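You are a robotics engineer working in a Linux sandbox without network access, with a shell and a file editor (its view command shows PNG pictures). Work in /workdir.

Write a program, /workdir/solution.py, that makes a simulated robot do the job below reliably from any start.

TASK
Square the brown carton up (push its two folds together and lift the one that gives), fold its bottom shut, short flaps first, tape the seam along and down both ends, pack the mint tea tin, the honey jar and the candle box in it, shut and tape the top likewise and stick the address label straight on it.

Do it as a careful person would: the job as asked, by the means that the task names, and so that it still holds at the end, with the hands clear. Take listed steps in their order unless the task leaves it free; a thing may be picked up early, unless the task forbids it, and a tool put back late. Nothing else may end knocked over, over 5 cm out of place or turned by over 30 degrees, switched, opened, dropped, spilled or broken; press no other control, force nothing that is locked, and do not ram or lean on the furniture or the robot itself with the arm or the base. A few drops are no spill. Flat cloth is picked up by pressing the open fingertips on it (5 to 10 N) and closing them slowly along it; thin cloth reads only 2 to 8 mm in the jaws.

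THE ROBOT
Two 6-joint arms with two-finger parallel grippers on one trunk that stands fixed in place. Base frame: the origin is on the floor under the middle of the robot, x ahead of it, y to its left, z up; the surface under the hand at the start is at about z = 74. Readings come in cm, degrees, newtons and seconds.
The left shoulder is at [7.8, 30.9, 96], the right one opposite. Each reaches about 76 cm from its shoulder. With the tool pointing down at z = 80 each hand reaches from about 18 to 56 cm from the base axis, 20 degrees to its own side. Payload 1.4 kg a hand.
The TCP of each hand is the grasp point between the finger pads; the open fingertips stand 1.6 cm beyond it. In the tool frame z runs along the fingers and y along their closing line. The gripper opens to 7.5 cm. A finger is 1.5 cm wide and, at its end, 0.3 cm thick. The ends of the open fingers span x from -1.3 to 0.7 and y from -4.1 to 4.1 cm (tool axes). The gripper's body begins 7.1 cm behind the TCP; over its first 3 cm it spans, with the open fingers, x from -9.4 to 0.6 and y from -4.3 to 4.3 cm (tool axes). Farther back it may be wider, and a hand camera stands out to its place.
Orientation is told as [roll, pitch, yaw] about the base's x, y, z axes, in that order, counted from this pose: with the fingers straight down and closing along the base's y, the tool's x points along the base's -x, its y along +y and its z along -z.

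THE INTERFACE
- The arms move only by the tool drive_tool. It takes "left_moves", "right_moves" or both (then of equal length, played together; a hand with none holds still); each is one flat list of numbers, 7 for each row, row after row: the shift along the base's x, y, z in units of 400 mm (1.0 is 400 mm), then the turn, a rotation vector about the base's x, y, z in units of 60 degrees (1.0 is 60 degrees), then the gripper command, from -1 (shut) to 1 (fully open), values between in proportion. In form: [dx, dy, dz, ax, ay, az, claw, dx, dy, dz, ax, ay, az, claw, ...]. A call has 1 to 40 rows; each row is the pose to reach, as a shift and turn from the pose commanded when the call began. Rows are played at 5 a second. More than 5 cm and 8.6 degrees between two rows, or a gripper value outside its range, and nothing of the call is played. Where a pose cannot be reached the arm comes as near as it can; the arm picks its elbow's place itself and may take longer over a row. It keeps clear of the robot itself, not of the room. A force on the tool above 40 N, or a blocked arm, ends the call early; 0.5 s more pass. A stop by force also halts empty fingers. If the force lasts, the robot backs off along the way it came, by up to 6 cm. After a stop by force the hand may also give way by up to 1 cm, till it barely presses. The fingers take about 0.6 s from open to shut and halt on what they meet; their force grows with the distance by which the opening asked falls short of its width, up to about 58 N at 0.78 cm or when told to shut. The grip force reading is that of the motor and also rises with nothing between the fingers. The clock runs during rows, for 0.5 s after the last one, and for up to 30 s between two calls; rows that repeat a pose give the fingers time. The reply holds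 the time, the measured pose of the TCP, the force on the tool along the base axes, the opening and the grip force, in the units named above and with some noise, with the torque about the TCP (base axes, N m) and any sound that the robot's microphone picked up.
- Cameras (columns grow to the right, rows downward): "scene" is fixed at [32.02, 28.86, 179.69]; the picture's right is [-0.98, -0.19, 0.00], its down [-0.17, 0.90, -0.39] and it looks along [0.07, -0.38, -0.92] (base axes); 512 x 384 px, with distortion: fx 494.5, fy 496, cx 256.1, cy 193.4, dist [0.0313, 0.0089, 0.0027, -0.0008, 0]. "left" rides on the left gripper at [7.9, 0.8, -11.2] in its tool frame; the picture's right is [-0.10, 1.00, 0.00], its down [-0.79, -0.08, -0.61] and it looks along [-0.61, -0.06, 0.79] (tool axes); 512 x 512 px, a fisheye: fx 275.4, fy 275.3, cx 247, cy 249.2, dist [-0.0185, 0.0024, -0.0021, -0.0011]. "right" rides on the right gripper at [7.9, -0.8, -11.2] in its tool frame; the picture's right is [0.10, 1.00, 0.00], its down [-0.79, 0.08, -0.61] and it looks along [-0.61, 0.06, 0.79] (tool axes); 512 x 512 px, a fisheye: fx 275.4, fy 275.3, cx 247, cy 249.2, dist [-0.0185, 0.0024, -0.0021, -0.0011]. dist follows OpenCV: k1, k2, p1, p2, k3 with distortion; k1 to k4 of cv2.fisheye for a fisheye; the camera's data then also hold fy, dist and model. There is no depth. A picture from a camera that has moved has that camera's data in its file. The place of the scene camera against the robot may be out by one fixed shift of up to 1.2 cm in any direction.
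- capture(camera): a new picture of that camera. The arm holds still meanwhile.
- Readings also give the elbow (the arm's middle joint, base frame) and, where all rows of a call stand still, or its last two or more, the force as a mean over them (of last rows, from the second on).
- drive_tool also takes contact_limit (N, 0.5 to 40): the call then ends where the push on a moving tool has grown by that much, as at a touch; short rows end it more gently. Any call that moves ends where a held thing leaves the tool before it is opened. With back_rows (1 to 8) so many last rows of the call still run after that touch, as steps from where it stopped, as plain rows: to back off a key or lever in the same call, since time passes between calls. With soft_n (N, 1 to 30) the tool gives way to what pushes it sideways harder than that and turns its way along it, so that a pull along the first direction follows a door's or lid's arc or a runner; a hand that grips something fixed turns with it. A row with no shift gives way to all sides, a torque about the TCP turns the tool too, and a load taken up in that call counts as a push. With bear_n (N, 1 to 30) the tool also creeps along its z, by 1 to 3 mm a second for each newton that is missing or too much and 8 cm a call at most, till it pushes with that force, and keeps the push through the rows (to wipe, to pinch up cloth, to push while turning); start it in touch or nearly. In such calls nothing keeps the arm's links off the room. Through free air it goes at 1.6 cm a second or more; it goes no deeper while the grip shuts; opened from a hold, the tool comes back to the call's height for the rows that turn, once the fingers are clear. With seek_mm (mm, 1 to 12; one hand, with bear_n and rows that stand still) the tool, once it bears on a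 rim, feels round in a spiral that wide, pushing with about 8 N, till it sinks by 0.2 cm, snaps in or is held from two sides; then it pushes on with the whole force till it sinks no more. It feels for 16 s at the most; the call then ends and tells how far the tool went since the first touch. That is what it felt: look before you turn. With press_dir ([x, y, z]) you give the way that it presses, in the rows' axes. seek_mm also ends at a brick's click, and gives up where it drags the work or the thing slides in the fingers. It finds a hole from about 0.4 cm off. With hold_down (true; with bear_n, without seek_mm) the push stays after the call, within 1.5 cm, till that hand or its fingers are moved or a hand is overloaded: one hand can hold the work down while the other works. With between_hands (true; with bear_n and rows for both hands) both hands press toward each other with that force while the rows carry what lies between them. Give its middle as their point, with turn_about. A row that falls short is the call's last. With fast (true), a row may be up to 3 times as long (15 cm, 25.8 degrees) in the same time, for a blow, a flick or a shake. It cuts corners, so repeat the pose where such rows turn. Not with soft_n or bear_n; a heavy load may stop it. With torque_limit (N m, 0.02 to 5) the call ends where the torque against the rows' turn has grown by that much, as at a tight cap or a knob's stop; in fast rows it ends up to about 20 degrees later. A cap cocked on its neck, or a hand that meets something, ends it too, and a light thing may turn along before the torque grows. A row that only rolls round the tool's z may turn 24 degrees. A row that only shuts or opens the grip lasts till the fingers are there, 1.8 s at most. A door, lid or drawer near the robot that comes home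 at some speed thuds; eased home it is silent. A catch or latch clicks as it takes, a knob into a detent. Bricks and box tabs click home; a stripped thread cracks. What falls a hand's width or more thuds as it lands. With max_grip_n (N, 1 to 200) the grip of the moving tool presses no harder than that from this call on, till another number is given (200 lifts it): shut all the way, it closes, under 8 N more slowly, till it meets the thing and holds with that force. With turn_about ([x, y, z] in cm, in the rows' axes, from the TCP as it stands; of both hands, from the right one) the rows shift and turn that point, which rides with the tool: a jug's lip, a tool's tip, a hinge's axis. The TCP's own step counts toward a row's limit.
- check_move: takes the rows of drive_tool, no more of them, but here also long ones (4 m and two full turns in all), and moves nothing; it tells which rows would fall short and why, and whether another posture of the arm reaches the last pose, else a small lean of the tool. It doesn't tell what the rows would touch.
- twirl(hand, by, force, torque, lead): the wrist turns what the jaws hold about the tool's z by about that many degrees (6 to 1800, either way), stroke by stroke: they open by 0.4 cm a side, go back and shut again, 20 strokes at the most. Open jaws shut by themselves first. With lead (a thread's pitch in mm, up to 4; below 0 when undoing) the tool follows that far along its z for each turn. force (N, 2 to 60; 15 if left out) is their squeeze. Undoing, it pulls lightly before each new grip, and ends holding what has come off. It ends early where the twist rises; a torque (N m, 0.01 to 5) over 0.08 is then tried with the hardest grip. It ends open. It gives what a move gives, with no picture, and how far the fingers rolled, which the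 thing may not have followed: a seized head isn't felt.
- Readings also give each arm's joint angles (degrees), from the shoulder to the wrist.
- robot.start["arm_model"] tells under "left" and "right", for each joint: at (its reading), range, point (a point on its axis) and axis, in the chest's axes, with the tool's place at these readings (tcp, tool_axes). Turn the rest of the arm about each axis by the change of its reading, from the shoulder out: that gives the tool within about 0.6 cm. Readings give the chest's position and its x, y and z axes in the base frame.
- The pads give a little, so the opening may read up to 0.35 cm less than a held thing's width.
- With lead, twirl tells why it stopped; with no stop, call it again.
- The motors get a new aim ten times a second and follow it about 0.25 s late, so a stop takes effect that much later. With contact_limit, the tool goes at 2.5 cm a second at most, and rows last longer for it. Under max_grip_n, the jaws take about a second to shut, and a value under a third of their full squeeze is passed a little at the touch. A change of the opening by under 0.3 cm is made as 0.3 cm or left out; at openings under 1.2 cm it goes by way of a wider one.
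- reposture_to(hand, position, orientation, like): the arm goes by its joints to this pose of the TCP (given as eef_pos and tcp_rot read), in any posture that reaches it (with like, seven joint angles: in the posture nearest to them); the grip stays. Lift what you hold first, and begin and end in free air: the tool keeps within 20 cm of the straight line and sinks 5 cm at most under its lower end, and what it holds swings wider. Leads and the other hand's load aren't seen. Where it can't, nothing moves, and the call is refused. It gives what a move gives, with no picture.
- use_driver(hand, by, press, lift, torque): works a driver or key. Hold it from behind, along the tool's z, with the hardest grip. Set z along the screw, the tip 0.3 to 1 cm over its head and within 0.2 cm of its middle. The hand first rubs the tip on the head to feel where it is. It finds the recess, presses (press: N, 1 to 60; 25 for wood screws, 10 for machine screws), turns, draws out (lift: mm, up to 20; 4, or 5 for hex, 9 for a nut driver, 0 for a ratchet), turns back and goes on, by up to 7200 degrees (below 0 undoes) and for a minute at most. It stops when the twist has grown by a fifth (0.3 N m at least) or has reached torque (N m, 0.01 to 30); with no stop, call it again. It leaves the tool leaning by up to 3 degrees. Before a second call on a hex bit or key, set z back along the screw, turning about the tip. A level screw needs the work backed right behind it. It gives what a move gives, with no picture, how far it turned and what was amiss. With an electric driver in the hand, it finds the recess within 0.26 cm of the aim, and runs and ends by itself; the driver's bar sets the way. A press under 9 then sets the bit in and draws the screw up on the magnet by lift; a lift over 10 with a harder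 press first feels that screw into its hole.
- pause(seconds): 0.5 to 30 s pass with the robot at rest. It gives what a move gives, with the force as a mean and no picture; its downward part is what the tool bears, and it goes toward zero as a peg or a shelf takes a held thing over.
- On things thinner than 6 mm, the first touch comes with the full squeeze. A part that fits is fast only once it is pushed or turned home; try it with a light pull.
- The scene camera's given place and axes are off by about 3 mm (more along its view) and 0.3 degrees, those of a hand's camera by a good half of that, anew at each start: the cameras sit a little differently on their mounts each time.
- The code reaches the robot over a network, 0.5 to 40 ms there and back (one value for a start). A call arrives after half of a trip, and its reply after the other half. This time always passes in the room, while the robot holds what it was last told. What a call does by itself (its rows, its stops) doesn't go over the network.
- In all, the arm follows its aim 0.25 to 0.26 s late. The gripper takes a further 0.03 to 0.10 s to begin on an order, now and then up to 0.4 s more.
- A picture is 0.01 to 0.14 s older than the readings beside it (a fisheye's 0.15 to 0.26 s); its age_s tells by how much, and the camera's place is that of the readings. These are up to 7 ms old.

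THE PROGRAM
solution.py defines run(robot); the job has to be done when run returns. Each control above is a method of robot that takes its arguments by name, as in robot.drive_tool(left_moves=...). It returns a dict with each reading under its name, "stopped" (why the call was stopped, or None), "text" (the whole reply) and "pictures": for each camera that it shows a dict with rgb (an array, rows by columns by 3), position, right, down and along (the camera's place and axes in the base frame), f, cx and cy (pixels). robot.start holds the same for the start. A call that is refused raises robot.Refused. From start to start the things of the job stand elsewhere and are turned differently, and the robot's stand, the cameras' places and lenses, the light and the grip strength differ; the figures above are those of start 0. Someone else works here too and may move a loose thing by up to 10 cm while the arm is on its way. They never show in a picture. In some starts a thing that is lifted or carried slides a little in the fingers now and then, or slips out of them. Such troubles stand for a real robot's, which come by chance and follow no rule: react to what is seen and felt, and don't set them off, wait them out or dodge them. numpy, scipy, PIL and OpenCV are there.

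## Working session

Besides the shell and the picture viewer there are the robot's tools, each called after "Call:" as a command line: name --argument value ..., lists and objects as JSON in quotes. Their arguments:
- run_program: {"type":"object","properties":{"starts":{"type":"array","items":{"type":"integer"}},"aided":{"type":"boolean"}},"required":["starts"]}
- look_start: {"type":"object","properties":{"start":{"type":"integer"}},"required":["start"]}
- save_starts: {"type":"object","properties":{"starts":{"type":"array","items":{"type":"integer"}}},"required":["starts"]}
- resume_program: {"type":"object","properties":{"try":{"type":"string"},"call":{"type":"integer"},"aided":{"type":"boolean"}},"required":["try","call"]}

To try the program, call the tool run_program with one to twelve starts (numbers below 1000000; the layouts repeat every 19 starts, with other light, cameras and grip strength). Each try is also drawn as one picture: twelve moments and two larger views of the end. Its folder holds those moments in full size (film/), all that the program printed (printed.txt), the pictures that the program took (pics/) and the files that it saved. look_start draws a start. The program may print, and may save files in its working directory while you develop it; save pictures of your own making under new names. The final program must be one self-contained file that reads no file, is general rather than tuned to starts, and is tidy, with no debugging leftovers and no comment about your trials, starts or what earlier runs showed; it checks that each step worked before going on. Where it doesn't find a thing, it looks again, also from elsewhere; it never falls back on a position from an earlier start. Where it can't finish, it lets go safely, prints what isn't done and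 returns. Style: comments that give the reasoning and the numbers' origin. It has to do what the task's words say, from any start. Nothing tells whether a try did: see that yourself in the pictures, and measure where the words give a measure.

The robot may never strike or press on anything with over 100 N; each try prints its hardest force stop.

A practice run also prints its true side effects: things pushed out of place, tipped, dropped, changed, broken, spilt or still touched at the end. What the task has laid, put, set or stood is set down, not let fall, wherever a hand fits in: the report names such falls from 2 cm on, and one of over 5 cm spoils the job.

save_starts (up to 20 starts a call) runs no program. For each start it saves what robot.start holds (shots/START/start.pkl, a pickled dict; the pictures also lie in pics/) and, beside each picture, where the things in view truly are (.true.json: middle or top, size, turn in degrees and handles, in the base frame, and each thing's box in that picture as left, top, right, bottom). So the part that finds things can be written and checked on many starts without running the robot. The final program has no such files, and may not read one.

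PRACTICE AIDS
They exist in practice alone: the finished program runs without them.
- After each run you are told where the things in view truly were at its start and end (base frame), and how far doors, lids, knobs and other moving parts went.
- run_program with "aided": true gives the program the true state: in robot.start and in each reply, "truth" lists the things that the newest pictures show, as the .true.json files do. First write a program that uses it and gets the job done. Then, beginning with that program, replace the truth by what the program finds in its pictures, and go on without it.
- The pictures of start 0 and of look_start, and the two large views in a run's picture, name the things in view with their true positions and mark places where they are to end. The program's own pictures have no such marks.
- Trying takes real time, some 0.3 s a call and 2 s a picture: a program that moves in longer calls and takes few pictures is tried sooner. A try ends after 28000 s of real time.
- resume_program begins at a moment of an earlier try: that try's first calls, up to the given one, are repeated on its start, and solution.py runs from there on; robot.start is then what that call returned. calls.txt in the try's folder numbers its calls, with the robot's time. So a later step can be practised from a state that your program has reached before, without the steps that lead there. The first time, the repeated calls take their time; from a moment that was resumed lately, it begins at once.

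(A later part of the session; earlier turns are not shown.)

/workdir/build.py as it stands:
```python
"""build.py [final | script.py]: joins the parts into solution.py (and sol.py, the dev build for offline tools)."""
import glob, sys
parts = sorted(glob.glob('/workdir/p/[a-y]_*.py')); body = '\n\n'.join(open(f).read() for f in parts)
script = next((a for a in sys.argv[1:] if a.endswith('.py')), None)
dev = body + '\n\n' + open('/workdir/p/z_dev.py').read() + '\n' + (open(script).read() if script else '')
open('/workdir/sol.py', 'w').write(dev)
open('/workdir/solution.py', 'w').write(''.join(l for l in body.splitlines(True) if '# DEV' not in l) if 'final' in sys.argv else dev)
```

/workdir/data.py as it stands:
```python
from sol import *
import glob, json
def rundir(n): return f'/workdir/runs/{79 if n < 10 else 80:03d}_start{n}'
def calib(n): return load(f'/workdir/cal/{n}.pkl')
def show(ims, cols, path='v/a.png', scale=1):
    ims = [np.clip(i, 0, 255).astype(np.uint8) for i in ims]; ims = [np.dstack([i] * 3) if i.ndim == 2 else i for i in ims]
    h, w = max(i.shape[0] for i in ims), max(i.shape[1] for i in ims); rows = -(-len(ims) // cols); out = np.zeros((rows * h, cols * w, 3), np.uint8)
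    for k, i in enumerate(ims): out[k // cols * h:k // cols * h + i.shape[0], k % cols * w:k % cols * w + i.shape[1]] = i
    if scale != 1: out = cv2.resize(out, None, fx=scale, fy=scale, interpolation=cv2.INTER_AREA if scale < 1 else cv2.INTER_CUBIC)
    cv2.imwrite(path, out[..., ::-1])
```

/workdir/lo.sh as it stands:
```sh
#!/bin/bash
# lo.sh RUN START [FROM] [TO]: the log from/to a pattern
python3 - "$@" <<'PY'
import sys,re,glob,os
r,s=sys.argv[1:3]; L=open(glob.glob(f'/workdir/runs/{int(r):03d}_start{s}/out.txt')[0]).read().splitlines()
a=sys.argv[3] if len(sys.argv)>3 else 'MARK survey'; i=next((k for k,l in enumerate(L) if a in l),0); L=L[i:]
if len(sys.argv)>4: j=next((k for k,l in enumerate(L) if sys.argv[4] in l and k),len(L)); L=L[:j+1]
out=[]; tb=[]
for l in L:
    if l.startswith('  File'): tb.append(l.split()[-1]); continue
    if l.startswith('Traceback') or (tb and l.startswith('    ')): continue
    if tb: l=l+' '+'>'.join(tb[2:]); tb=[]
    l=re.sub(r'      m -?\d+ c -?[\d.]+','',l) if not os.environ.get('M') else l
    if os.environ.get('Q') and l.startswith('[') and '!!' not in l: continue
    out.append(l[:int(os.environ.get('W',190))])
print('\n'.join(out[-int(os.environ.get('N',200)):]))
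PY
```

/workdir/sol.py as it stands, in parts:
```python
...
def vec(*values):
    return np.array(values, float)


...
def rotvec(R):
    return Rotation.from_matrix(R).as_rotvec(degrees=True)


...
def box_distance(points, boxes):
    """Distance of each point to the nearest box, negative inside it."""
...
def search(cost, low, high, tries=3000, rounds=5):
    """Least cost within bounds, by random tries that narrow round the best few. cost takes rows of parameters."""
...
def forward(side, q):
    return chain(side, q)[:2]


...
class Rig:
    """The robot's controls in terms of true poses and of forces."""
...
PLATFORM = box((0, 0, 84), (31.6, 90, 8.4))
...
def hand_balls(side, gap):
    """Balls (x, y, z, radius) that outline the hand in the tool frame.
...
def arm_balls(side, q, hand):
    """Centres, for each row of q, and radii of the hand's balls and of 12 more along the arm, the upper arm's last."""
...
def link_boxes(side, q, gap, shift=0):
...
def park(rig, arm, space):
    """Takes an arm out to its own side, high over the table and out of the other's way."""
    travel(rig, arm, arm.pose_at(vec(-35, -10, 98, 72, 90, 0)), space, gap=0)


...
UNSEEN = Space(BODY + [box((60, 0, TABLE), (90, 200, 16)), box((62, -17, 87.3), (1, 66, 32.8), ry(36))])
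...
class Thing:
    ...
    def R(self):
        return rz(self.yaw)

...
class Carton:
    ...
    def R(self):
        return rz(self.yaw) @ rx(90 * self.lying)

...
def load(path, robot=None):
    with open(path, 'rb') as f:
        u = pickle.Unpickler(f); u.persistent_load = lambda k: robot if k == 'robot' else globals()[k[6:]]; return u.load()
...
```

Call:
run_program --starts '[0,4,5,7,12,18]' --aided true

```text
start 0: the program ran to its end; ended at 261 s after 137 calls; force stops 0; side effects: none; picture: runs/089_start0/film.png
truly, at the start (base frame, cm): brown carton middle [40.9, -18.6, 74.2], turned -93.0 degrees; mint tea tin middle [34.6, 16.5, 78.0], turned -92.0 degrees; brown carton inside top [36.7, -18.4, 81.8], turned -93.0 degrees; honey jar middle [34.4, 9.1, 77.8], turned -92.0 degrees; candle box middle [34.1, 1.7, 77.1], turned -2.0 degrees; address label middle [53.9, 17.1, 81.5], turned -107.0 degrees; brown carton back bottom flap middle [31.4, -33.1, 75.1], turned to 0.0 degrees (shut 90.0, open 0.0); brown carton front bottom flap middle [32.3, -18.1, 74.2], turned to 0.0 degrees (shut 90.0, open 0.0); brown carton left bottom flap middle [32.9, -14.7, 74.8], turned to 0.0 degrees (shut 90.0, open 0.0); brown carton back wall middle [40.0, -33.6, 75.1], turned to 178.0 degrees (shut 90.0, open 0.0); brown carton left wall middle [41.1, -15.1, 74.8], turned to 2.0 degrees (shut 90.0, open 0.0); brown carton back top flap middle [48.7, -34.1, 75.1], turned to 0.0 degrees (shut 90.0, open 0.0); brown carton front top flap middle [49.5, -19.1, 74.2], turned to 0.0 degrees (shut 90.0, open 0.0); brown carton left top flap middle [49.3, -15.6, 74.8], turned to 0.0 degrees (shut 90.0, open 0.0); red tape gun middle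 [44.3, -52.2, 76.9], turned -7.0 degrees; gift tray middle [34.4, 9.1, 74.7], turned -92.0 degrees
truly, at the end (base frame, cm): brown carton middle [29.4, -20.1, 86.4], turned -58.0 degrees; mint tea tin middle [34.6, 16.5, 78.0], turned -92.0 degrees; brown carton inside top [36.0, -16.1, 90.6], turned -58.0 degrees; honey jar middle [34.4, 9.1, 77.8], turned -92.0 degrees; candle box middle [34.1, 1.7, 77.1], turned -2.0 degrees; address label middle [53.9, 17.1, 81.5], turned -107.0 degrees; brown carton back bottom flap middle [44.1, -24.0, 95.0], turned to 0.5 degrees (shut 90.0, open 0.0); brown carton front bottom flap middle [29.4, -20.1, 95.0], turned to 0.3 degrees (shut 90.0, open 0.0); brown carton right bottom flap middle [42.5, -31.6, 94.6], turned to -1.2 degrees (shut 90.0, open 0.0); brown carton left bottom flap middle [31.1, -12.5, 94.6], turned to 0.0 degrees (shut 90.0, open 0.0); brown carton back wall middle [44.2, -24.0, 86.4], turned to 137.5 degrees (shut 90.0, open 0.0); brown carton right wall middle [42.5, -31.6, 86.4], turned to 42.5 degrees (shut 90.0, open 0.0); brown carton left wall middle [31.1, -12.5, 86.4], turned to 42.5 degrees (shut 90.0, open 0.0); brown carton back top flap middle [44.2, -24.0, 77.8], turned to -0.5 degrees (shut 90.0, open 0.0); brown carton right top flap middle [42.5, -31.5, 78.2], turned to 1.1 degrees (shut 90.0, open 0.0); brown carton front top flap middle [29.5, -20.0, 77.8], turned to 1.4 degrees (shut 90.0, open 0.0)
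truly, parts that move: brown carton back bottom flap turns from 90 (shut) to 0 (open) degrees: 0 at the start, -14 to 6.5 on the way, 0.5 at the end; brown carton front bottom flap turns from 90 (shut) to 0 (open) degrees: 0 at the start, 0 to 0.3 on the way, 0.3 at the end; brown carton left bottom flap turns from 90 (shut) to 0 (open) degrees: 0 at the start, 0 to 0 on the way, 0 at the end; brown carton back wall turns from 90 (shut) to 0 (open) degrees: 178 at the start, 73.7 to 178 on the way, 137.5 at the end; brown carton left wall turns from 90 (shut) to 0 (open) degrees: 2 at the start, 2 to 106.3 on the way, 42.5 at the end; brown carton back top flap turns from 90 (shut) to 0 (open) degrees: 0 at the start, -0.8 to 0 on the way, -0.5 at the end; brown carton front top flap turns from 90 (shut) to 0 (open) degrees: 0 at the start, 0 to 2.6 on the way, 1.4 at the end; brown carton left top flap turns from 90 (shut) to 0 (open) degrees: 0 at the start, -2 to 1 on the way, -1.4 at the end
EXC
wall 342 cpu 19

start 4: the program ran to its end; ended at 261 s after 135 calls; force stops 0; side effects: none; picture: runs/089_start4/film.png
truly, at the start (base frame, cm): brown carton middle [39.3, -21.0, 74.2], turned -99.0 degrees; mint tea tin middle [34.9, 15.4, 78.0], turned -81.0 degrees; brown carton inside top [35.1, -20.4, 81.8], turned -99.0 degrees; honey jar middle [36.0, 8.1, 77.8], turned -81.0 degrees; candle box middle [37.1, 0.8, 77.1], turned 9.0 degrees; address label middle [54.2, 9.6, 81.5], turned -85.0 degrees; brown carton left bottom flap middle [31.7, -16.2, 74.8], turned to 0.0 degrees (shut 90.0, open 0.0); brown carton front bottom flap middle [30.7, -19.6, 74.2], turned to 0.0 degrees (shut 90.0, open 0.0); brown carton left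 wall middle [39.8, -17.6, 74.8], turned to 2.0 degrees (shut 90.0, open 0.0); brown carton back bottom flap middle [28.4, -34.4, 75.1], turned to 0.0 degrees (shut 90.0, open 0.0); brown carton back wall middle [36.9, -35.8, 75.1], turned to 178.0 degrees (shut 90.0, open 0.0); brown carton left top flap middle [48.0, -18.9, 74.8], turned to 0.0 degrees (shut 90.0, open 0.0); brown carton front top flap middle [47.8, -22.4, 74.2], turned to 0.0 degrees (shut 90.0, open 0.0); brown carton back top flap middle [45.4, -37.2, 75.1], turned to 0.0 degrees (shut 90.0, open 0.0); gift tray middle [36.0, 8.1, 74.7], turned -81.0 degrees
truly, at the end (base frame, cm): brown carton middle [30.6, -18.0, 86.4], turned -59.0 degrees; mint tea tin middle [34.9, 15.4, 78.0], turned -81.0 degrees; brown carton inside top [37.2, -14.1, 90.6], turned -59.0 degrees; honey jar middle [36.0, 8.1, 77.8], turned -81.0 degrees; candle box middle [37.1, 0.8, 77.1], turned 9.0 degrees; address label middle [54.2, 9.6, 81.5], turned -85.0 degrees; brown carton front bottom flap middle [30.6, -18.0, 95.0], turned to 0.1 degrees (shut 90.0, open 0.0); brown carton back bottom flap middle [45.3, -21.9, 95.0], turned to 1.1 degrees (shut 90.0, open 0.0); brown carton left bottom flap middle [32.4, -10.3, 94.6], turned to 0.0 degrees (shut 90.0, open 0.0); brown carton right bottom flap middle [43.5, -29.6, 94.6], turned to -1.3 degrees (shut 90.0, open 0.0); brown carton back wall middle [45.3, -21.9, 86.4], turned to 136.7 degrees (shut 90.0, open 0.0); brown carton left wall middle [32.4, -10.3, 86.4], turned to 43.3 degrees (shut 90.0, open 0.0); brown carton right wall middle [43.6, -29.6, 86.4], turned to 43.3 degrees (shut 90.0, open 0.0); brown carton front top flap middle [30.7, -18.0, 77.8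], turned to 1.4 degrees (shut 90.0, open 0.0); brown carton back top flap middle [45.3, -21.9, 77.8], turned to 0.2 degrees (shut 90.0, open 0.0); brown carton left top flap middle [32.4, -10.2, 78.2], turned to -1.4 degrees (shut 90.0, open 0.0)
truly, parts that move: brown carton left bottom flap turns from 90 (shut) to 0 (open) degrees: 0 at the start, 0 to 0 on the way, 0 at the end; brown carton front bottom flap turns from 90 (shut) to 0 (open) degrees: 0 at the start, 0 to 0.1 on the way, 0.1 at the end; brown carton left wall turns from 90 (shut) to 0 (open) degrees: 2 at the start, 2 to 104.1 on the way, 43.3 at the end; brown carton back bottom flap turns from 90 (shut) to 0 (open) degrees: 0 at the start, -9.1 to 6.6 on the way, 1.1 at the end; brown carton back wall turns from 90 (shut) to 0 (open) degrees: 178 at the start, 75.9 to 178 on the way, 136.7 at the end; brown carton left top flap turns from 90 (shut) to 0 (open) degrees: 0 at the start, -2.2 to 1 on the way, -1.4 at the end; brown carton front top flap turns from 90 (shut) to 0 (open) degrees: 0 at the start, 0 to 2.9 on the way, 1.4 at the end; brown carton back top flap turns from 90 (shut) to 0 (open) degrees: 0 at the start, -0.5 to 0.2 on the way, 0.2 at the end
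EXC
wall 343 cpu 20

start 5: the program ran to its end; ended at 593 s after 284 calls; force stops 0; side effects: none; picture: runs/089_start5/film.png
truly, at the start (base frame, cm): brown carton middle [43.8, -11.3, 74.2], turned -76.0 degrees; mint tea tin middle [36.4, 19.0, 78.0], turned 79.0 degrees; brown carton inside top [39.8, -12.3, 81.8], turned -76.0 degrees; honey jar middle [37.8, 26.3, 77.8], turned 79.0 degrees; candle box middle [39.2, 33.6, 77.1], turned 169.0 degrees; address label middle [54.4, 15.8, 81.5], turned -74.0 degrees; brown carton left bottom flap middle [35.0, -9.9, 74.8], turned to 0.0 degrees (shut 90.0, open 0.0); brown carton front bottom flap middle [35.5, -13.4, 74.2], turned to 0.0 degrees (shut 90.0, open 0.0); brown carton left wall middle [43.0, -7.9, 74.8], turned to 2.0 degrees (shut 90.0, open 0.0); brown carton left top flap middle [51.0, -6.0, 74.8], turned to 0.0 degrees (shut 90.0, open 0.0); brown carton back bottom flap middle [39.0, -27.9, 75.1], turned to 0.0 degrees (shut 90.0, open 0.0); brown carton front top flap middle [52.2, -9.3, 74.2], turned to 0.0 degrees (shut 90.0, open 0.0); brown carton back wall middle [47.4, -25.9, 75.1], turned to 178.0 degrees (shut 90.0, open 0.0); gift tray middle [37.8, 26.3, 74.7], turned 79.0 degrees; brown carton back top flap middle [55.8, -23.8, 75.1], turned to 0.0 degrees (shut 90.0, open 0.0); label feeder middle [56.9, 16.5, 77.7], turned -74.0 degrees
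truly, at the end (base frame, cm): brown carton middle [46.5, -10.2, 79.0], turned -77.0 degrees; mint tea tin middle [36.4, 19.0, 78.0], turned 79.0 degrees; brown carton inside top [39.0, -12.0, 74.8], turned -77.0 degrees; honey jar middle [37.8, 26.3, 77.8], turned 79.0 degrees; candle box middle [39.2, 33.6, 77.1], turned 169.0 degrees; address label middle [54.4, 15.8, 81.5], turned -74.0 degrees; brown carton back top flap middle [31.8, -14.3, 87.6], turned to 1.2 degrees (shut 90.0, open 0.0); brown carton front top flap middle [46.4, -10.3, 87.6], turned to 1.5 degrees (shut 90.0, open 0.0); brown carton left top flap middle [36.5, -1.3, 87.2], turned to -1.1 degrees (shut 90.0, open 0.0); brown carton back wall middle [31.7, -14.4, 79.0], turned to 92.6 degrees (shut 90.0, open 0.0); brown carton right top flap middle [41.7, -23.1, 87.2], turned to 0.8 degrees (shut 90.0, open 0.0); brown carton left wall middle [36.6, -1.4, 79.0], turned to 87.4 degrees (shut 90.0, open 0.0); brown carton back bottom flap middle [35.4, -13.5, 74.2], turned to 90.4 degrees (shut 90.0, open 0.0); brown carton right wall middle [41.6, -23.2, 79.0], turned to 87.4 degrees (shut 90.0, open 0.0); brown carton left bottom flap middle [37.6, -5.1, 74.9], turned to 95.0 degrees (shut 90.0, open 0.0); brown carton right bottom flap middle [40.6, -19.5, 74.9], turned to 95.2 degrees (shut 90.0, open 0.0)
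truly, parts that move: brown carton left bottom flap turns from 90 (shut) to 0 (open) degrees: 0 at the start, 0 to 159.3 on the way, 95 at the end; brown carton front bottom flap turns from 90 (shut) to 0 (open) degrees: 0 at the start, -30.1 to 90.5 on the way, 90.4 at the end; brown carton left wall turns from 90 (shut) to 0 (open) degrees: 2 at the start, 2 to 135 on the way, 87.4 at the end; brown carton left top flap turns from 90 (shut) to 0 (open) degrees: 0 at the start, -1.2 to 0.2 on the way, -1.1 at the end; brown carton back bottom flap turns from 90 (shut) to 0 (open) degrees: 0 at the start, -28.1 to 90.5 on the way, 90.4 at the end; brown carton front top flap turns from 90 (shut) to 0 (open) degrees: 0 at the start, -6.8 to 5.9 on the way, 1.5 at the end; brown carton back wall turns from 90 (shut) to 0 (open) degrees: 178 at the start, 45 to 178 on the way, 92.6 at the end; brown carton back top flap turns from 90 (shut) to 0 (open) degrees: 0 at the start, -1.6 to 4.6 on the way, 1.2 at the end
EXC
wall 818 cpu 39

start 7: the program ran to its end; ended at 256 s after 135 calls; force stops 0; side effects: none; picture: runs/089_start7/film.png
truly, at the start (base frame, cm): brown carton middle [29.7, -19.0, 74.2], turned -93.0 degrees; mint tea tin middle [31.7, 10.4, 78.0], turned 114.0 degrees; brown carton inside top [25.5, -18.7, 81.8], turned -93.0 degrees; honey jar middle [28.8, 17.1, 77.8], turned 114.0 degrees; candle box middle [25.8, 23.9, 77.1], turned -156.0 degrees; address label middle [44.7, 3.8, 81.5], turned -92.0 degrees; gift tray middle [28.8, 17.1, 74.7], turned 114.0 degrees; brown carton left wall middle [29.9, -15.5, 74.8], turned to 2.0 degrees (shut 90.0, open 0.0); brown carton left bottom flap middle [21.7, -15.0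, 74.8], turned to 0.0 degrees (shut 90.0, open 0.0); brown carton left top flap middle [38.2, -15.9, 74.8], turned to 0.0 degrees (shut 90.0, open 0.0); label feeder middle [47.2, 3.7, 77.7], turned -92.0 degrees; brown carton front bottom flap middle [21.1, -18.5, 74.2], turned to 0.0 degrees (shut 90.0, open 0.0); brown carton front top flap middle [38.4, -19.5, 74.2], turned to 0.0 degrees (shut 90.0, open 0.0); brown carton back wall middle [28.9, -33.9, 75.1], turned to 178.0 degrees (shut 90.0, open 0.0); brown carton back bottom flap middle [20.3, -33.4, 75.1], turned to 0.0 degrees (shut 90.0, open 0.0); brown carton back top flap middle [37.5, -34.4, 75.1], turned to 0.0 degrees (shut 90.0, open 0.0)
truly, at the end (base frame, cm): brown carton middle [38.0, -25.5, 74.2], turned -87.0 degrees; mint tea tin middle [31.7, 10.4, 78.0], turned 114.0 degrees; brown carton inside top [33.8, -25.7, 81.8], turned -87.0 degrees; honey jar middle [28.8, 17.1, 77.8], turned 114.0 degrees; candle box middle [25.8, 23.9, 77.1], turned -156.0 degrees; address label middle [44.7, 3.8, 81.5], turned -92.0 degrees; brown carton back bottom flap middle [29.9, -37.0, 84.7], turned to 0.0 degrees (shut 90.0, open 0.0); brown carton right bottom flap middle [30.6, -42.5, 79.3], turned to 0.6 degrees (shut 90.0, open 0.0); brown carton back wall middle [38.6, -36.5, 84.7], turned to 137.5 degrees (shut 90.0, open 0.0); brown carton left bottom flap middle [29.4, -20.3, 79.6], turned to -0.3 degrees (shut 90.0, open 0.0); brown carton front bottom flap middle [29.3, -25.9, 74.2], turned to 1.1 degrees (shut 90.0, open 0.0); brown carton right wall middle [38.9, -42.1, 79.3], turned to 42.5 degrees (shut 90.0, open 0.0); brown carton left wall middle [37.7, -19.9, 79.6], turned to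 42.5 degrees (shut 90.0, open 0.0); brown carton back top flap middle [47.2, -36.0, 84.7], turned to 0.0 degrees (shut 90.0, open 0.0); brown carton right top flap middle [47.1, -41.6, 79.3], turned to 0.0 degrees (shut 90.0, open 0.0); brown carton left top flap middle [45.9, -19.4, 79.6], turned to -0.0 degrees (shut 90.0, open 0.0)
truly, parts that move: brown carton left wall turns from 90 (shut) to 0 (open) degrees: 2 at the start, 2 to 105.8 on the way, 42.5 at the end; brown carton left bottom flap turns from 90 (shut) to 0 (open) degrees: 0 at the start, -0.3 to 0 on the way, -0.3 at the end; brown carton left top flap turns from 90 (shut) to 0 (open) degrees: 0 at the start, 0 to 0 on the way, -0 at the end; brown carton front bottom flap turns from 90 (shut) to 0 (open) degrees: 0 at the start, 0 to 1.1 on the way, 1.1 at the end; brown carton front top flap turns from 90 (shut) to 0 (open) degrees: 0 at the start, 0 to 0.4 on the way, 0.4 at the end; brown carton back wall turns from 90 (shut) to 0 (open) degrees: 178 at the start, 74.2 to 178 on the way, 137.5 at the end; brown carton back bottom flap turns from 90 (shut) to 0 (open) degrees: 0 at the start, 0 to 0 on the way, 0 at the end; brown carton back top flap turns from 90 (shut) to 0 (open) degrees: 0 at the start, 0 to 0 on the way, 0 at the end
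EXC
wall 344 cpu 19

start 12: the program ran to its end; ended at 151 s after 90 calls; force stops 0; side effects: none; picture: runs/089_start12/film.png
truly, at the start (base frame, cm): brown carton middle [35.8, -4.8, 74.2], turned -92.0 degrees; mint tea tin middle [32.3, 28.3, 78.0], turned -75.0 degrees; brown carton inside top [31.6, -4.6, 81.8], turned -92.0 degrees; honey jar middle [34.3, 21.2, 77.8], turned -75.0 degrees; candle box middle [36.2, 14.1, 77.1], turned 15.0 degrees; address label middle [49.5, 25.7, 81.5], turned -84.0 degrees; gift tray middle [34.3, 21.2, 74.7], turned -75.0 degrees; brown carton front bottom flap middle [27.1, -4.4, 74.2], turned to 0.0 degrees (shut 90.0, open 0.0); brown carton left bottom flap middle [27.7, -1.0, 74.8], turned to 0.0 degrees (shut 90.0, open 0.0); brown carton back bottom flap middle [26.6, -19.4, 75.1], turned to 0.0 degrees (shut 90.0, open 0.0); brown carton left wall middle [35.9, -1.3, 74.8], turned to 2.0 degrees (shut 90.0, open 0.0); label feeder middle [52.1, 26.0, 77.7], turned -84.0 degrees; brown carton back wall middle [35.2, -19.8, 75.1], turned to 178.0 degrees (shut 90.0, open 0.0); brown carton left top flap middle [44.1, -1.6, 74.8], turned to 0.0 degrees (shut 90.0, open 0.0); brown carton front top flap middle [44.4, -5.1, 74.2], turned to 0.0 degrees (shut 90.0, open 0.0); brown carton back top flap middle [43.8, -20.1, 75.1], turned to 0.0 degrees (shut 90.0, open 0.0)
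truly, at the end (base frame, cm): mint tea tin middle [32.3, 28.3, 78.0], turned -75.0 degrees; brown carton inside top [31.6, -4.6, 81.8], turned -92.0 degrees; honey jar middle [34.3, 21.2, 77.8], turned -75.0 degrees; candle box middle [36.2, 14.1, 77.1], turned 15.0 degrees; address label middle [49.5, 25.7, 81.5], turned -84.0 degrees; red tape gun middle [37.2, -44.8, 76.9], turned 23.0 degrees; yellow t-shirt middle [56.7, -68.7, 76.3], its own corners (two of the hem, then the upper outer ends) [[58.7, -77.5, 74.2], [64.6, -70.5, 75.5], [65.5, -63.1, 75.1], [46.6, -72.2, 74.1]], the middle of its top edge [60.0, -57.9, 75.4], 24% lying open; brown carton right wall middle [35.1, -23.3, 74.4], turned to 2.0 degrees (shut 90.0, open 0.0); brown carton right top flap middle [43.3, -23.6, 74.4], turned to -0.0 degrees (shut 90.0, open 0.0); brown carton right bottom flap middle [26.8, -23.0, 74.4], turned to -0.0 degrees (shut 90.0, open 0.0); brown carton back wall middle [35.2, -19.8, 75.1], turned to 178.0 degrees (shut 90.0, open 0.0); brown carton back top flap middle [43.8, -20.1, 75.1], turned to 0.0 degrees (shut 90.0, open 0.0); brown carton back bottom flap middle [26.6, -19.4, 75.1], turned to 0.0 degrees (shut 90.0, open 0.0); gift tray middle [34.3, 21.2, 74.7], turned -75.0 degrees; label feeder middle [52.1, 26.0, 77.7], turned -84.0 degrees
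truly, parts that move: brown carton front bottom flap turns from 90 (shut) to 0 (open) degrees: 0 at the start, 0 to 0 on the way, 0 at the end; brown carton left bottom flap turns from 90 (shut) to 0 (open) degrees: 0 at the start, 0 to 0 on the way, 0 at the end; brown carton back bottom flap turns from 90 (shut) to 0 (open) degrees: 0 at the start, 0 to 0 on the way, 0 at the end; brown carton left wall turns from 90 (shut) to 0 (open) degrees: 2 at the start, 2 to 2 on the way, 2 at the end; brown carton back wall turns from 90 (shut) to 0 (open) degrees: 178 at the start, 178 to 178 on the way, 178 at the end; brown carton left top flap turns from 90 (shut) to 0 (open) degrees: 0 at the start, 0 to 0 on the way, 0 at the end; brown carton front top flap turns from 90 (shut) to 0 (open) degrees: 0 at the start, 0 to 0 on the way, 0 at the end; brown carton back top flap turns from 90 (shut) to 0 (open) degrees: 0 at the start, 0 to 0 on the way, 0 at the end
EXC
wall 188 cpu 14

start 18: the program ran to its end; ended at 167 s after 103 calls; force stops 0; side effects: parcel is still touched; parcel back is still touched; picture: runs/089_start18/film.png
truly, at the start (base frame, cm): brown carton middle [40.7, -8.1, 74.2], turned -85.0 degrees; mint tea tin middle [31.5, 24.4, 78.0], turned -90.0 degrees; brown carton inside top [36.5, -8.5, 81.8], turned -85.0 degrees; honey jar middle [31.5, 17.0, 77.8], turned -90.0 degrees; candle box middle [31.5, 9.6, 77.1], turned 0.0 degrees; address label middle [49.4, 17.0, 81.5], turned -90.0 degrees; brown carton front bottom flap middle [32.1, -8.8, 74.2], turned to 0.0 degrees (shut 90.0, open 0.0); brown carton left bottom flap middle [32.2, -5.3, 74.8], turned to 0.0 degrees (shut 90.0, open 0.0); brown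 carton left wall middle [40.4, -4.6, 74.8], turned to 2.0 degrees (shut 90.0, open 0.0); brown carton back bottom flap middle [33.3, -23.8, 75.1], turned to 0.0 degrees (shut 90.0, open 0.0); brown carton back wall middle [41.9, -23.1, 75.1], turned to 178.0 degrees (shut 90.0, open 0.0); brown carton left top flap middle [48.7, -4.0, 74.8], turned to 0.0 degrees (shut 90.0, open 0.0); brown carton front top flap middle [49.3, -7.4, 74.2], turned to 0.0 degrees (shut 90.0, open 0.0); brown carton back top flap middle [50.5, -22.4, 75.1], turned to 0.0 degrees (shut 90.0, open 0.0); gift tray middle [31.5, 17.0, 74.7], turned -90.0 degrees; leaflet middle [69.0, -15.0, 87.3], turned -90.0 degrees
truly, at the end (base frame, cm): brown carton middle [41.0, -10.4, 74.2], turned -86.0 degrees; mint tea tin middle [31.5, 24.4, 78.0], turned -90.0 degrees; brown carton inside top [36.8, -10.7, 81.9], turned -86.0 degrees; honey jar middle [31.5, 17.0, 77.8], turned -90.0 degrees; candle box middle [31.5, 9.6, 77.1], turned 0.0 degrees; address label middle [49.4, 17.0, 81.5], turned -90.0 degrees; brown carton back wall middle [42.0, -25.4, 75.1], turned to 178.0 degrees (shut 90.0, open 0.0); brown carton left wall middle [40.8, -6.9, 74.9], turned to 2.0 degrees (shut 90.0, open 0.0); brown carton back bottom flap middle [33.4, -25.9, 75.1], turned to 0.0 degrees (shut 90.0, open 0.0); brown carton left bottom flap middle [32.5, -7.5, 74.9], turned to 0.0 degrees (shut 90.0, open 0.0); brown carton left top flap middle [49.0, -6.3, 74.9], turned to 0.0 degrees (shut 90.0, open 0.0); brown carton back top flap middle [50.6, -24.8, 75.1], turned to 0.0 degrees (shut 90.0, open 0.0); brown carton front bottom flap middle [32.4, -11.0, 74.2], turned to 0.0 degrees (shut 90.0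, open 0.0); brown carton front top flap middle [49.6, -9.8, 74.2], turned to 0.0 degrees (shut 90.0, open 0.0); gift tray middle [31.5, 17.0, 74.7], turned -90.0 degrees; label feeder middle [52.0, 17.0, 77.7], turned -90.0 degrees
truly, parts that move: brown carton front bottom flap turns from 90 (shut) to 0 (open) degrees: 0 at the start, 0 to 0 on the way, 0 at the end; brown carton left bottom flap turns from 90 (shut) to 0 (open) degrees: 0 at the start, 0 to 0 on the way, 0 at the end; brown carton left wall turns from 90 (shut) to 0 (open) degrees: 2 at the start, 2 to 2 on the way, 2 at the end; brown carton back bottom flap turns from 90 (shut) to 0 (open) degrees: 0 at the start, 0 to 0 on the way, 0 at the end; brown carton back wall turns from 90 (shut) to 0 (open) degrees: 178 at the start, 178 to 178 on the way, 178 at the end; brown carton left top flap turns from 90 (shut) to 0 (open) degrees: 0 at the start, 0 to 0 on the way, 0 at the end; brown carton front top flap turns from 90 (shut) to 0 (open) degrees: 0 at the start, 0 to 0 on the way, 0 at the end; brown carton back top flap turns from 90 (shut) to 0 (open) degrees: 0 at the start, 0 to 0 on the way, 0 at the end
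EXC
wall 208 cpu 15
```

```bash
cd /workdir; for s in 0 4 7 12 18; do echo "== $s"; Q=1 N=9 W=220 ./lo.sh 89 $s; done
```

```text
== 0
  place carton 37.2 -20.7 -58.4 cost 0.3
  hand stand the carton up right [ 6.3  8.1 -0.1  2.6 42.6  3.5] 64
  LOOK carton 41.3 -28.1 -90.8 skew 42 moved 0.1 0.1 0.1 score 0.60 err 0.2 0.3 0.2 0.2
  LOOK carton 37.7 -21.6 -58.4 skew 43 moved 0.5 -0.9 -0.0 score 0.51 err 0.3 -0.1 0.0 -0.4
MARK up call 135 cpu 19 clock None
  hand shear left [ 2.7 53.4  0.9  3.5] 8
  hand shear right [ 0.7 -8.7 -1.   3.5] 2
[137] r 28.1 -18.0 103.0 e -0.0 -0.0 0.0 F -2 -1 -4 | th=42 29.4 -20.1 86.4 y-58 t90 !! None right hand out of reach, approached as far as the arm can: row 27 (row 27: the arm would meet the other arm; short by 2.4 cm an
<run_path>.Stopped: right hand out of reach, approached as far as the arm can: row 27 (row 27: the arm would meet the other arm; short by 2.4 cm and 5.0 degrees) dev_steps>set_square>shear>approach>travel>play>drive>driv
== 4
  place carton 36.9 -21.3 -58.6 cost 0.1
  hand stand the carton up right [  4.8 -14.8   0.4   3.5  41.2   6.1] 27
  LOOK carton 38.4 -28.9 -88.0 skew 55 moved -0.0 0.1 -0.8 score 0.58 err -0.4 0.3 0.1 -1.0
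  LOOK carton 37.9 -20.6 -59.6 skew 44 moved 1.0 0.7 -1.0 score 0.46 err -0.0 -0.0 0.0 -0.6
MARK up call 133 cpu 19 clock None
  hand shear left [ 2.6 54.5  0.5  3.5] 8
  hand shear right [ 0.2 -2.7 -1.   3.5] 1
[135] r 30.8 -19.4 99.9 e -0.0 -0.0 0.0 F -2 -2 -2 | th=43 30.6 -18.0 86.4 y-59 t90 !! None right hand out of reach, approached as far as the arm can: row 21 (row 21: the arm would meet the other arm; short by 0.9 cm and
<run_path>.Stopped: right hand out of reach, approached as far as the arm can: row 21 (row 21: the arm would meet the other arm; short by 0.9 cm and 1.0 degrees) dev_steps>set_square>shear>approach>travel>play>drive>driv
== 7
  slack 1.2
  slack 0.4
  slack 0.7
  LOOK carton 37.4 -30.7 -86.9 skew 43 moved 0.8 -0.9 -1.1 score 0.56 err 0.1 0.7 -0.0 0.1
MARK open call 132 cpu 18 clock None
  place carton 32.3 -22.5 -65.4 cost 10.5
  hand stand the carton up right [  6.5 -19.3   0.9   3.4  43.1   5.7] 68
[135] r 25.0 -34.2 88.5 e -0.0 0.0 -0.0 F 2 -1 1 | th=42 !! None right hand out of reach, approached as far as the arm can: row 8 (row 8: the arm would meet the robot's body; short by 1.0 cm and 3.0 degrees)
<run_path>.Stopped: right hand out of reach, approached as far as the arm can: row 8 (row 8: the arm would meet the robot's body; short by 1.0 cm and 3.0 degrees) dev_steps><lambda>>stand_up>approach>travel>play>drive>dr
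== 12
MARK survey call 79 cpu 14 clock 130.6
  place carton 38.9 -19.9 -90.0 cost 0.0
  place tape gun 37.7 -57.9 37.7 cost 0.0
  LOOK tape gun 38.0 -43.0 23.1  moved 0.0 -0.2 0.2 score 0.74 err 0.0 -0.2 0.0 0.1
[90] r 36.4 -50.1 81.2 e 0.0 -0.0 -0.0 F 0 -0 0 | th=2 !! stopped in row 2 (right hand): the held thing left the tool; the commanded pose is now the measured one stopped in row 2 (right hand): the held thing left the too
<run_path>.Stopped: stopped in row 2 (right hand): the held thing left the tool; the commanded pose is now the measured one dev_steps>st_aside>lay_gun_aside>put_gun>travel>play>drive>drive
== 18
  LOOK tape gun 39.9 -57.8 15.9  moved -0.1 0.1 0.0 score 0.71 err 0.4 0.0 0.0 -0.1
MARK aside call 96 cpu 14 clock None
  tips right cost 13 [[-0.26, -0.0, -0.97], [-0.18, 0.09, -0.98]]
  tips left cost 7 [[0.18, -0.16, -0.97], [0.06, -0.63, -0.78]]
  tips right cost 13 [[-0.26, -0.0, -0.97], [-0.18, 0.09, -0.98]]
  tips left cost 7 [[0.18, -0.16, -0.97], [0.06, -0.63, -0.78]]
  LOOK carton 40.9 -15.4 -85.2 skew 4 moved -0.3 -0.2 0.4 score 0.46 err 0.1 -0.1 0.1 -0.2
  slack 4.7
<run_path>.Trouble: a finger slipped off the carton's fold dev_steps><lambda>>open_carton>push_open
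```

```bash
cd /workdir && Q=1 W=200 ./lo.sh 89 5 "MARK open"
```

```text
MARK open call 116 cpu 17 clock None
  place carton 36.2 -21.1 -58.1 cost 0.1
  hand stand the carton up right [ 3.7  7.1 -1.   2.5 31.1  6.7] 19
  LOOK carton 43.2 -16.5 -78.5 skew 55 moved 0.1 -0.1 -0.1 score 0.56 err -0.0 -0.0 0.1 -0.5
  LOOK carton 37.2 -21.6 -57.2 skew 58 moved 1.0 -0.5 0.9 score 0.46 err -0.2 -0.1 0.0 -1.2
MARK up call 135 cpu 20 clock None
  hand shear left [ 2.9 55.   0.4  3.5] 9
  hand shear right [  0.8 -11.7  -0.5   3.5] 2
  LOOK carton 37.5 -21.7 -56.2 skew 58 moved 0.4 -0.1 1.0 score 0.51 err 0.2 -0.3 0.0 -0.2
  LOOK carton 37.5 -21.7 -55.6 skew 91 moved -0.0 -0.0 0.6 score 0.50 err -0.2 -0.1 0.0 -0.6
MARK square call 160 cpu 22 clock None
  tips left cost 68 [[0.16, -0.75, -0.64], [0.11, -0.33, -0.94]]
  tips right cost 44 [[0.35, 0.68, -0.64], [0.11, 0.33, -0.94]]
  tips left cost 71 [[0.52, -0.56, -0.64], [0.11, -0.33, -0.94]]
  tips right cost 42 [[0.15, 0.48, -0.87], [0.11, 0.33, -0.94]]
  LOOK carton 37.7 -21.0 -53.9 skew 89 moved 0.2 0.7 1.7 score 0.50 err -0.2 0.1 0.0 -0.9
  FLAPS left 98 (0.75) right 98 (0.65) near -14 (0.76) far -14 (0.62) | true fb=-14 lb=96 rb=96 Bb=-14 th=88 31.5 -26.3 86.4 y-53 t90
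  tips right cost 32 [[0.52, 0.56, -0.64], [0.52, 0.56, -0.64]]
  tips left cost 4 [[0.1, -0.86, -0.5], [0.16, -0.75, -0.64]]
  tips right cost 2 [[0.33, 0.37, -0.87], [0.33, 0.37, -0.87]]
  tips left cost 2 [[-0.21, -0.92, -0.34], [-0.21, -0.92, -0.34]]
  LOOK carton 37.9 -21.4 -56.4 skew 88 moved 0.2 -0.3 -2.5 score 0.59 err -0.1 -0.1 0.0 -0.4
  FLAPS near 52 (0.61) far 52 (0.82) | true fb=51 rb=96 lb=96 Bb=53 th=87 31.3 -26.0 86.4 y-56 t90
MARK bottom call 205 cpu 29 clock None
  LOOK tape gun 43.4 -58.2 23.3  moved -0.1 -0.3 0.9 score 0.67 err -0.2 -0.4 0.0 1.3
  LOOK carton 38.0 -21.5 -56.2 skew 88 moved 0.1 -0.1 0.2 score 0.48 err 0.0 -0.2 0.0 -0.2
  hand pose left [ 3.3 -4.9 -8.1] 1
[227] r 44.4 -27.4 111.1 e -0.5 0.0 -0.1 F 4 -3 3 gap 2.17 | lb=96 fb=90 Bb=90 rb=96 th=87 31.0 -26.0 86.4 y-56 t90 !! None heard: rip, rip, rip
  roller 1.5 -0.5 6.2 want [  2.    6.3 100.   -0.7  -5. ] heard: rip, rip, rip
  hand pose left [-0.9 -8.1 -5.7] 2
[233] r 24.3 2.5 107.6 e -0.1 0.3 -0.0 F 1 -4 -6 gap 2.17 | Bb=90 lb=96 fb=90 rb=96 ft=5 th=87 30.5 -26.3 86.4 y-56 t90 !! None heard: rip, rip, rip
  roller -14.2 -0.0 4.2 want [-14.3   4.   38.    0.    0. ] heard: rip, rip, ripheard: rip, rip, rip
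[235] r 28.2 -3.3 102.9 e 0.1 -0.6 0.7 F -3 8 -1 gap 2.17 | Bb=90 lb=96 rb=96 ft=2 th=87 31.3 -27.2 86.4 y-54 t90 !! None heard: rip, snap
  roller -11.5 -0.0 -0.5 want [-12.4  -1.3  56.    4.    0. ] heard: rip, snap
  roller -16.5 0.2 9.3 want [-16.5   9.   65.    0.    0. ] heard: rip, snap
  LOOK tape gun 43.5 -59.1 25.5  moved 0.1 -0.8 2.2 score 0.71 err -0.0 -0.2 0.0 1.5
MARK tape call 248 cpu 33 clock None
  hand tip the carton over right [  0.6 -20.    4.7   0.5] 2
  LOOK carton 37.9 -22.2 -54.4 skew 88 moved -0.1 -0.8 1.8 score 0.38 err -0.1 -0.2 0.0 -0.4
  LOOK carton 44.4 -15.9 -35.0 skew 91 moved -0.0 1.7 19.4 score 0.47 err -0.4 0.0 0.0 -0.0
MARK over call 263 cpu 35 clock None
  place carton 38.7 -12.1 -76.0 cost 0.1
  hand stand the carton up right [-0.8  7.7  0.2  3.5  9.   4.7] 2
  LOOK carton 44.9 -15.9 -34.9 skew 91 moved 0.5 0.0 0.1 score 0.48 err 0.1 0.1 0.0 0.1
  LOOK carton 39.0 -11.7 -77.5 skew 93 moved 0.3 0.5 -1.6 score 0.45 err -0.2 -0.1 0.0 -0.5
MARK upright call 282 cpu 38 clock None
  tips right cost 4 [[0.11, 0.33, -0.94], [0.0, 0.0, -1.0]]
  tips left cost 1 [[0.35, -0.54, -0.77], [0.35, -0.54, -0.77]]
  tips right cost 1 [[0.17, 0.0, -0.98], [-0.14, -0.1, -0.98]]
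  tips left cost 2 [[0.35, -0.54, -0.77], [0.35, -0.54, -0.77]]
[284] l 45.2 -10.0 97.0 e -0.0 -0.0 0.0 F -7 8 -2 | lb=95 rb=95 th=87 46.5 -10.2 79.0 y-77 t90 !! None left hand out of reach, approached as far as the arm can: row 19 (row 19: the arm would meet the 
<run_path>.Stopped: left hand out of reach, approached as far as the arm can: row 19 (row 19: the arm would meet the other arm; short by 0.8 cm and 4.0 degrees) dev_steps>spread_flaps>bend_pair>push_f
```

```bash
cd /workdir && N=14 W=200 ./lo.sh 89 18 "MARK aside"; cat > x2.py <<'E'
def dev_main(robot):
    rig = Rig(robot); L, Rr = rig.arms; rng = np.random.default_rng(0)
    for a in rig.arms: park(rig, a, UNSEEN)
    def sample(arm, n):
        q = rng.uniform((-30, -25, 40, -80, 15, -110), (85, 75, 150, 85, 165, 110), (n, 6)); p, R = forward(arm.side, q)
        return q[(abs(p - vec(38, -15, 92)) < vec(20, 28, 16)).all(1) & (R[:, 2, 2] < 0.1)]
    QL, QR = sample(L, 200000), sample(Rr, 200000); out = []
    def rows(arm, qs):
        p0, R0 = arm.command
        return [float(v) for q in qs for p, R in [forward(arm.side, q)] for v in (*(p - p0) / 40, *rotvec(R @ R0.T) / 60, -1)]
    def room(arm, q, boxes):
        c, r = arm_balls(arm.side, q[None], hand_balls(arm.side, 0)); return (box_distance(c, boxes) - r).min()
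    def body(arm, q):
        c, r = arm_balls(arm.side, q[None], hand_balls(arm.side, 0)); return (box_distance(c[:, :-5], [PLATFORM]) - r[:-5]).min()
    def ask(l, r):
        try: return robot.check_move(left_moves=rows(L, l), right_moves=rows(Rr, r))['text']
        except robot.Refused as e: return 'REFUSED ' + str(e)
    t = time.time()
    while len(out) < 700 and time.time() - t < 250:
        ql, qr = QL[rng.integers(len(QL))], QR[rng.integers(len(QR))]
        if len(out) % 7 < 2:
            ql = L.aim
            if not -1 < body(Rr, qr) < 4: continue
        else:
            if min(body(L, ql), body(Rr, qr)) < 5 or not -1 < room(Rr, qr, link_boxes(1, ql, 0)) < 6: continue
        # each arm goes there along its joints; the right one last
        k = np.linspace(0, 1, 5)[1:, None]; l = L.aim + k * (ql - L.aim); r = Rr.aim + k * (qr - Rr.aim)
        text = ask(np.vstack([l, [ql] * 4]), np.vstack([[Rr.aim] * 4, r])); out.append((ql, qr, text))
        if len(out) < 12: print(repr(text))
    pickle.dump(out, open('guard.pkl', 'wb')); print(len(out))
E
python3 build.py x2.py
```

```text
MARK aside call 96 cpu 14 clock None
  tips right cost 13 [[-0.26, -0.0, -0.97], [-0.18, 0.09, -0.98]]
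  tips left cost 7 [[0.18, -0.16, -0.97], [0.06, -0.63, -0.78]]
  tips right cost 13 [[-0.26, -0.0, -0.97], [-0.18, 0.09, -0.98]]
  tips left cost 7 [[0.18, -0.16, -0.97], [0.06, -0.63, -0.78]]
[97] r 42.8 -35.3 80.6 e -0.1 0.2 0.0 F -5 1 0 | th=2
[98] l 39.7 4.6 80.1 e -0.8 0.1 -0.4 F -1 1 2 | th=2
  LOOK carton 40.9 -15.4 -85.2 skew 4 moved -0.3 -0.2 0.4 score 0.46 err 0.1 -0.1 0.1 -0.2
[102] r 42.6 -35.4 74.6 e -0.1 0.2 -0.1 F -0 2 2 | l 39.2 4.4 74.1 e -0.3 -0.1 -0.0 F -1 2 8 | th=2 40.7 -8.1 74.2 y-85 t0
[103] r 42.5 -34.5 74.6 e -0.1 2.1 -0.0 F 5 -1 -2 | l 39.3 3.4 74.1 e 0.2 -2.6 0.2 F -3 3 2 | th=2 41.0 -10.4 74.2 y-86 t0
  slack 4.7
<run_path>.Trouble: a finger slipped off the carton's fold dev_steps><lambda>>open_carton>push_open
```

Call:
run_program --starts '[0]' --aided true

```text
start 0: the program ran to its end; ended at 15 s after 702 calls; force stops 0; side effects: none; picture: runs/090_start0/film.png
truly, at the start (base frame, cm): brown carton middle [40.9, -18.6, 74.2], turned -93.0 degrees; mint tea tin middle [34.6, 16.5, 78.0], turned -92.0 degrees; brown carton inside top [36.7, -18.4, 81.8], turned -93.0 degrees; honey jar middle [34.4, 9.1, 77.8], turned -92.0 degrees; candle box middle [34.1, 1.7, 77.1], turned -2.0 degrees; address label middle [53.9, 17.1, 81.5], turned -107.0 degrees; brown carton back bottom flap middle [31.4, -33.1, 75.1], turned to 0.0 degrees (shut 90.0, open 0.0); brown carton front bottom flap middle [32.3, -18.1, 74.2], turned to 0.0 degrees (shut 90.0, open 0.0); brown carton left bottom flap middle [32.9, -14.7, 74.8], turned to 0.0 degrees (shut 90.0, open 0.0); brown carton back wall middle [40.0, -33.6, 75.1], turned to 178.0 degrees (shut 90.0, open 0.0); brown carton left wall middle [41.1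, -15.1, 74.8], turned to 2.0 degrees (shut 90.0, open 0.0); brown carton back top flap middle [48.7, -34.1, 75.1], turned to 0.0 degrees (shut 90.0, open 0.0); brown carton front top flap middle [49.5, -19.1, 74.2], turned to 0.0 degrees (shut 90.0, open 0.0); brown carton left top flap middle [49.3, -15.6, 74.8], turned to 0.0 degrees (shut 90.0, open 0.0); red tape gun middle [44.3, -52.2, 76.9], turned -7.0 degrees; gift tray middle [34.4, 9.1, 74.7], turned -92.0 degrees
truly, at the end (base frame, cm): brown carton middle [40.9, -18.6, 74.2], turned -93.0 degrees; mint tea tin middle [34.6, 16.5, 78.0], turned -92.0 degrees; brown carton inside top [36.7, -18.4, 81.8], turned -93.0 degrees; honey jar middle [34.4, 9.1, 77.8], turned -92.0 degrees; candle box middle [34.1, 1.7, 77.1], turned -2.0 degrees; address label middle [53.9, 17.1, 81.5], turned -107.0 degrees; brown carton back bottom flap middle [31.4, -33.1, 75.1], turned to 0.0 degrees (shut 90.0, open 0.0); brown carton back wall middle [40.0, -33.6, 75.1], turned to 178.0 degrees (shut 90.0, open 0.0); red tape gun middle [44.3, -52.2, 76.9], turned -7.0 degrees; brown carton back top flap middle [48.7, -34.1, 75.1], turned to 0.0 degrees (shut 90.0, open 0.0); brown carton front bottom flap middle [32.3, -18.1, 74.2], turned to 0.0 degrees (shut 90.0, open 0.0); brown carton left bottom flap middle [32.9, -14.7, 74.8], turned to 0.0 degrees (shut 90.0, open 0.0)
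truly, parts that move: brown carton back bottom flap turns from 90 (shut) to 0 (open) degrees: 0 at the start, 0 to 0 on the way, 0 at the end; brown carton front bottom flap turns from 90 (shut) to 0 (open) degrees: 0 at the start, 0 to 0 on the way, 0 at the end; brown carton left bottom flap turns from 90 (shut) to 0 (open) degrees: 0 at the start, 0 to 0 on the way, 0 at the end; brown carton back wall turns from 90 (shut) to 0 (open) degrees: 178 at the start, 178 to 178 on the way, 178 at the end; brown carton left wall turns from 90 (shut) to 0 (open) degrees: 2 at the start, 2 to 2 on the way, 2 at the end; brown carton back top flap turns from 90 (shut) to 0 (open) degrees: 0 at the start, 0 to 0 on the way, 0 at the end; brown carton front top flap turns from 90 (shut) to 0 (open) degrees: 0 at the start, 0 to 0 on the way, 0 at the end; brown carton left top flap turns from 90 (shut) to 0 (open) degrees: 0 at the start, 0 to 0 on the way, 0 at the end
wall 100 cpu 6
```

```bash
cd /workdir && cut -c1-420 runs/090_start0/out.txt | tail -14
```

```text
[1] l 27.6 45.1 103.1 e 0.1 0.0 0.3 F 1 0 -2 | th=2 40.9 -18.6 74.2 y-93 t0
[2] r 27.6 -45.1 103.1 e -0.3 -0.2 0.2 F 3 -2 3 | th=2 40.9 -18.6 74.2 y-93 t0
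'every row is in reach'
'every row is in reach'
'every row is in reach'
'every row is in reach'
'right hand would fall short: row 6, 7, 8 (row 6: the arm would meet the other arm; short by 0.4 cm and 1.0 degrees; another posture of the arm reaches the last pose)'
'every row is in reach'
'every row is in reach'
'every row is in reach'
'every row is in reach'
'right hand would fall short: row 8 (row 8: joint 6 at its end (1 is at the shoulder); short by 3.9 cm and 102.0 degrees; another posture of the arm reaches the last pose)'
'every row is in reach'
700
```

```bash
cd /workdir && cat > t5.py <<'E'
from data import *
import re
D = pickle.load(open('runs/090_start0/guard.pkl', 'rb')); H = len(hand_balls(1, 0))
names = ['wr.4', 'knuckle', 'f1', 'f2', 'f3', 'f4', 'f5', 'u1', 'u2', 'u3', 'elbow', 'crank']; bn = ['tip', 'fing', 'rail', 'motor', 'cam', 'wristlink', 'fore', 'upper', 'elbow']
def nm(i, hb): return names[i - H] if i >= H else 'h(%.0f,%.0f,%.0f)' % tuple(hb[i, :3])
A, B = [], []
for k, (ql, qr, t) in enumerate(D):
    if t.startswith('every'): bad = 0
    else:
        m = re.search(r'right hand would fall short: row ([\d, ]+) \(row (\d+): (.*?);', t)
        if not m or 'left hand' in t or 'would meet' not in m.group(3): continue
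        rows = [int(x) for x in m.group(1).split(',')]
        if rows != [8]: 
            if 8 in rows: continue
            bad = 0
        else: bad = 1
    hb = hand_balls(-1, 0); c, r = arm_balls(-1, qr[None], hb)
    if k % 7 < 2:
        d = (box_distance(c[:, :-5], [PLATFORM]) - r[:-5])[0]; i = d.argmin(); A.append((d[i], bad, nm(i, hb), c[0, i], t[40:130] if bad else ''))
    else:
        d = np.array([(box_distance(c, [b]) - r)[0] for b in link_boxes(1, ql, 0)]); j, i = np.unravel_index(d.argmin(), d.shape); B.append((d.min(), bad, nm(i, hb), bn[j]))
for S in A, B:
    print(len(S), [(lo, sum(s[1] for s in S if lo <= s[0] < lo + 1), sum(1 for s in S if lo <= s[0] < lo + 1)) for lo in range(-1, 6)])
    for s in sorted(S, key=lambda s: -s[0]):
        if s[1] and s[0] > (0 if S is A else 1.5): print('  %.1f' % s[0], *s[2:4])
E
python3 t5.py
```

```text
185 [(-1, 10, 23), (0, 1, 28), (1, 1, 39), (2, 1, 37), (3, 3, 58), (4, 0, 0), (5, 0, 0)]
  3.7 h(-0,-4,-8) [ 20.3 -30.   88.5]
  3.7 h(0,2,-2) [ 19.4 -28.3  89.2]
  3.5 h(0,0,2) [ 18.4 -32.1  90.6]
  2.6 h(-0,-4,-5) [ 18.4 -24.   90.5]
  1.0 h(-9,4,-5) [ 17.6 -14.5  82.4]
  0.6 h(9,-1,-12) [ 17.2 -29.2  77.7]
420 [(-1, 29, 66), (0, 25, 69), (1, 14, 56), (2, 12, 58), (3, 9, 59), (4, 1, 58), (5, 3, 54)]
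  6.0 wr.4 wristlink
  5.4 h(-9,4,-5) elbow
  5.1 h(-2,4,-8) cam
  4.0 h(-9,4,-5) fore
  3.9 h(-4,0,-15) motor
  3.9 wr.4 wristlink
  3.8 knuckle fore
  3.8 wr.4 elbow
  3.5 f2 rail
  3.4 h(9,-1,-12) rail
  3.1 h(-9,-4,-8) rail
  3.1 wr.4 cam
  3.0 h(9,-1,-12) wristlink
  2.9 wr.4 tip
  2.7 f2 wristlink
  2.4 f3 wristlink
  2.3 u2 rail
  2.2 h(-4,0,-18) cam
  2.2 h(-0,4,-5) rail
  2.2 wr.4 cam
  2.2 h(-4,0,-12) cam
  2.1 knuckle rail
  2.1 h(-4,0,-3) rail
  2.0 wr.4 cam
  2.0 wr.4 tip
  1.8 knuckle rail
  1.6 h(-9,4,-5) motor
  1.6 h(-9,-4,-5) rail
  1.6 h(-4,1,-0) fore
  1.6 h(-0,4,-8) cam
  1.6 h(0,-0,2) fore
  1.5 h(-4,0,-15) wristlink
```

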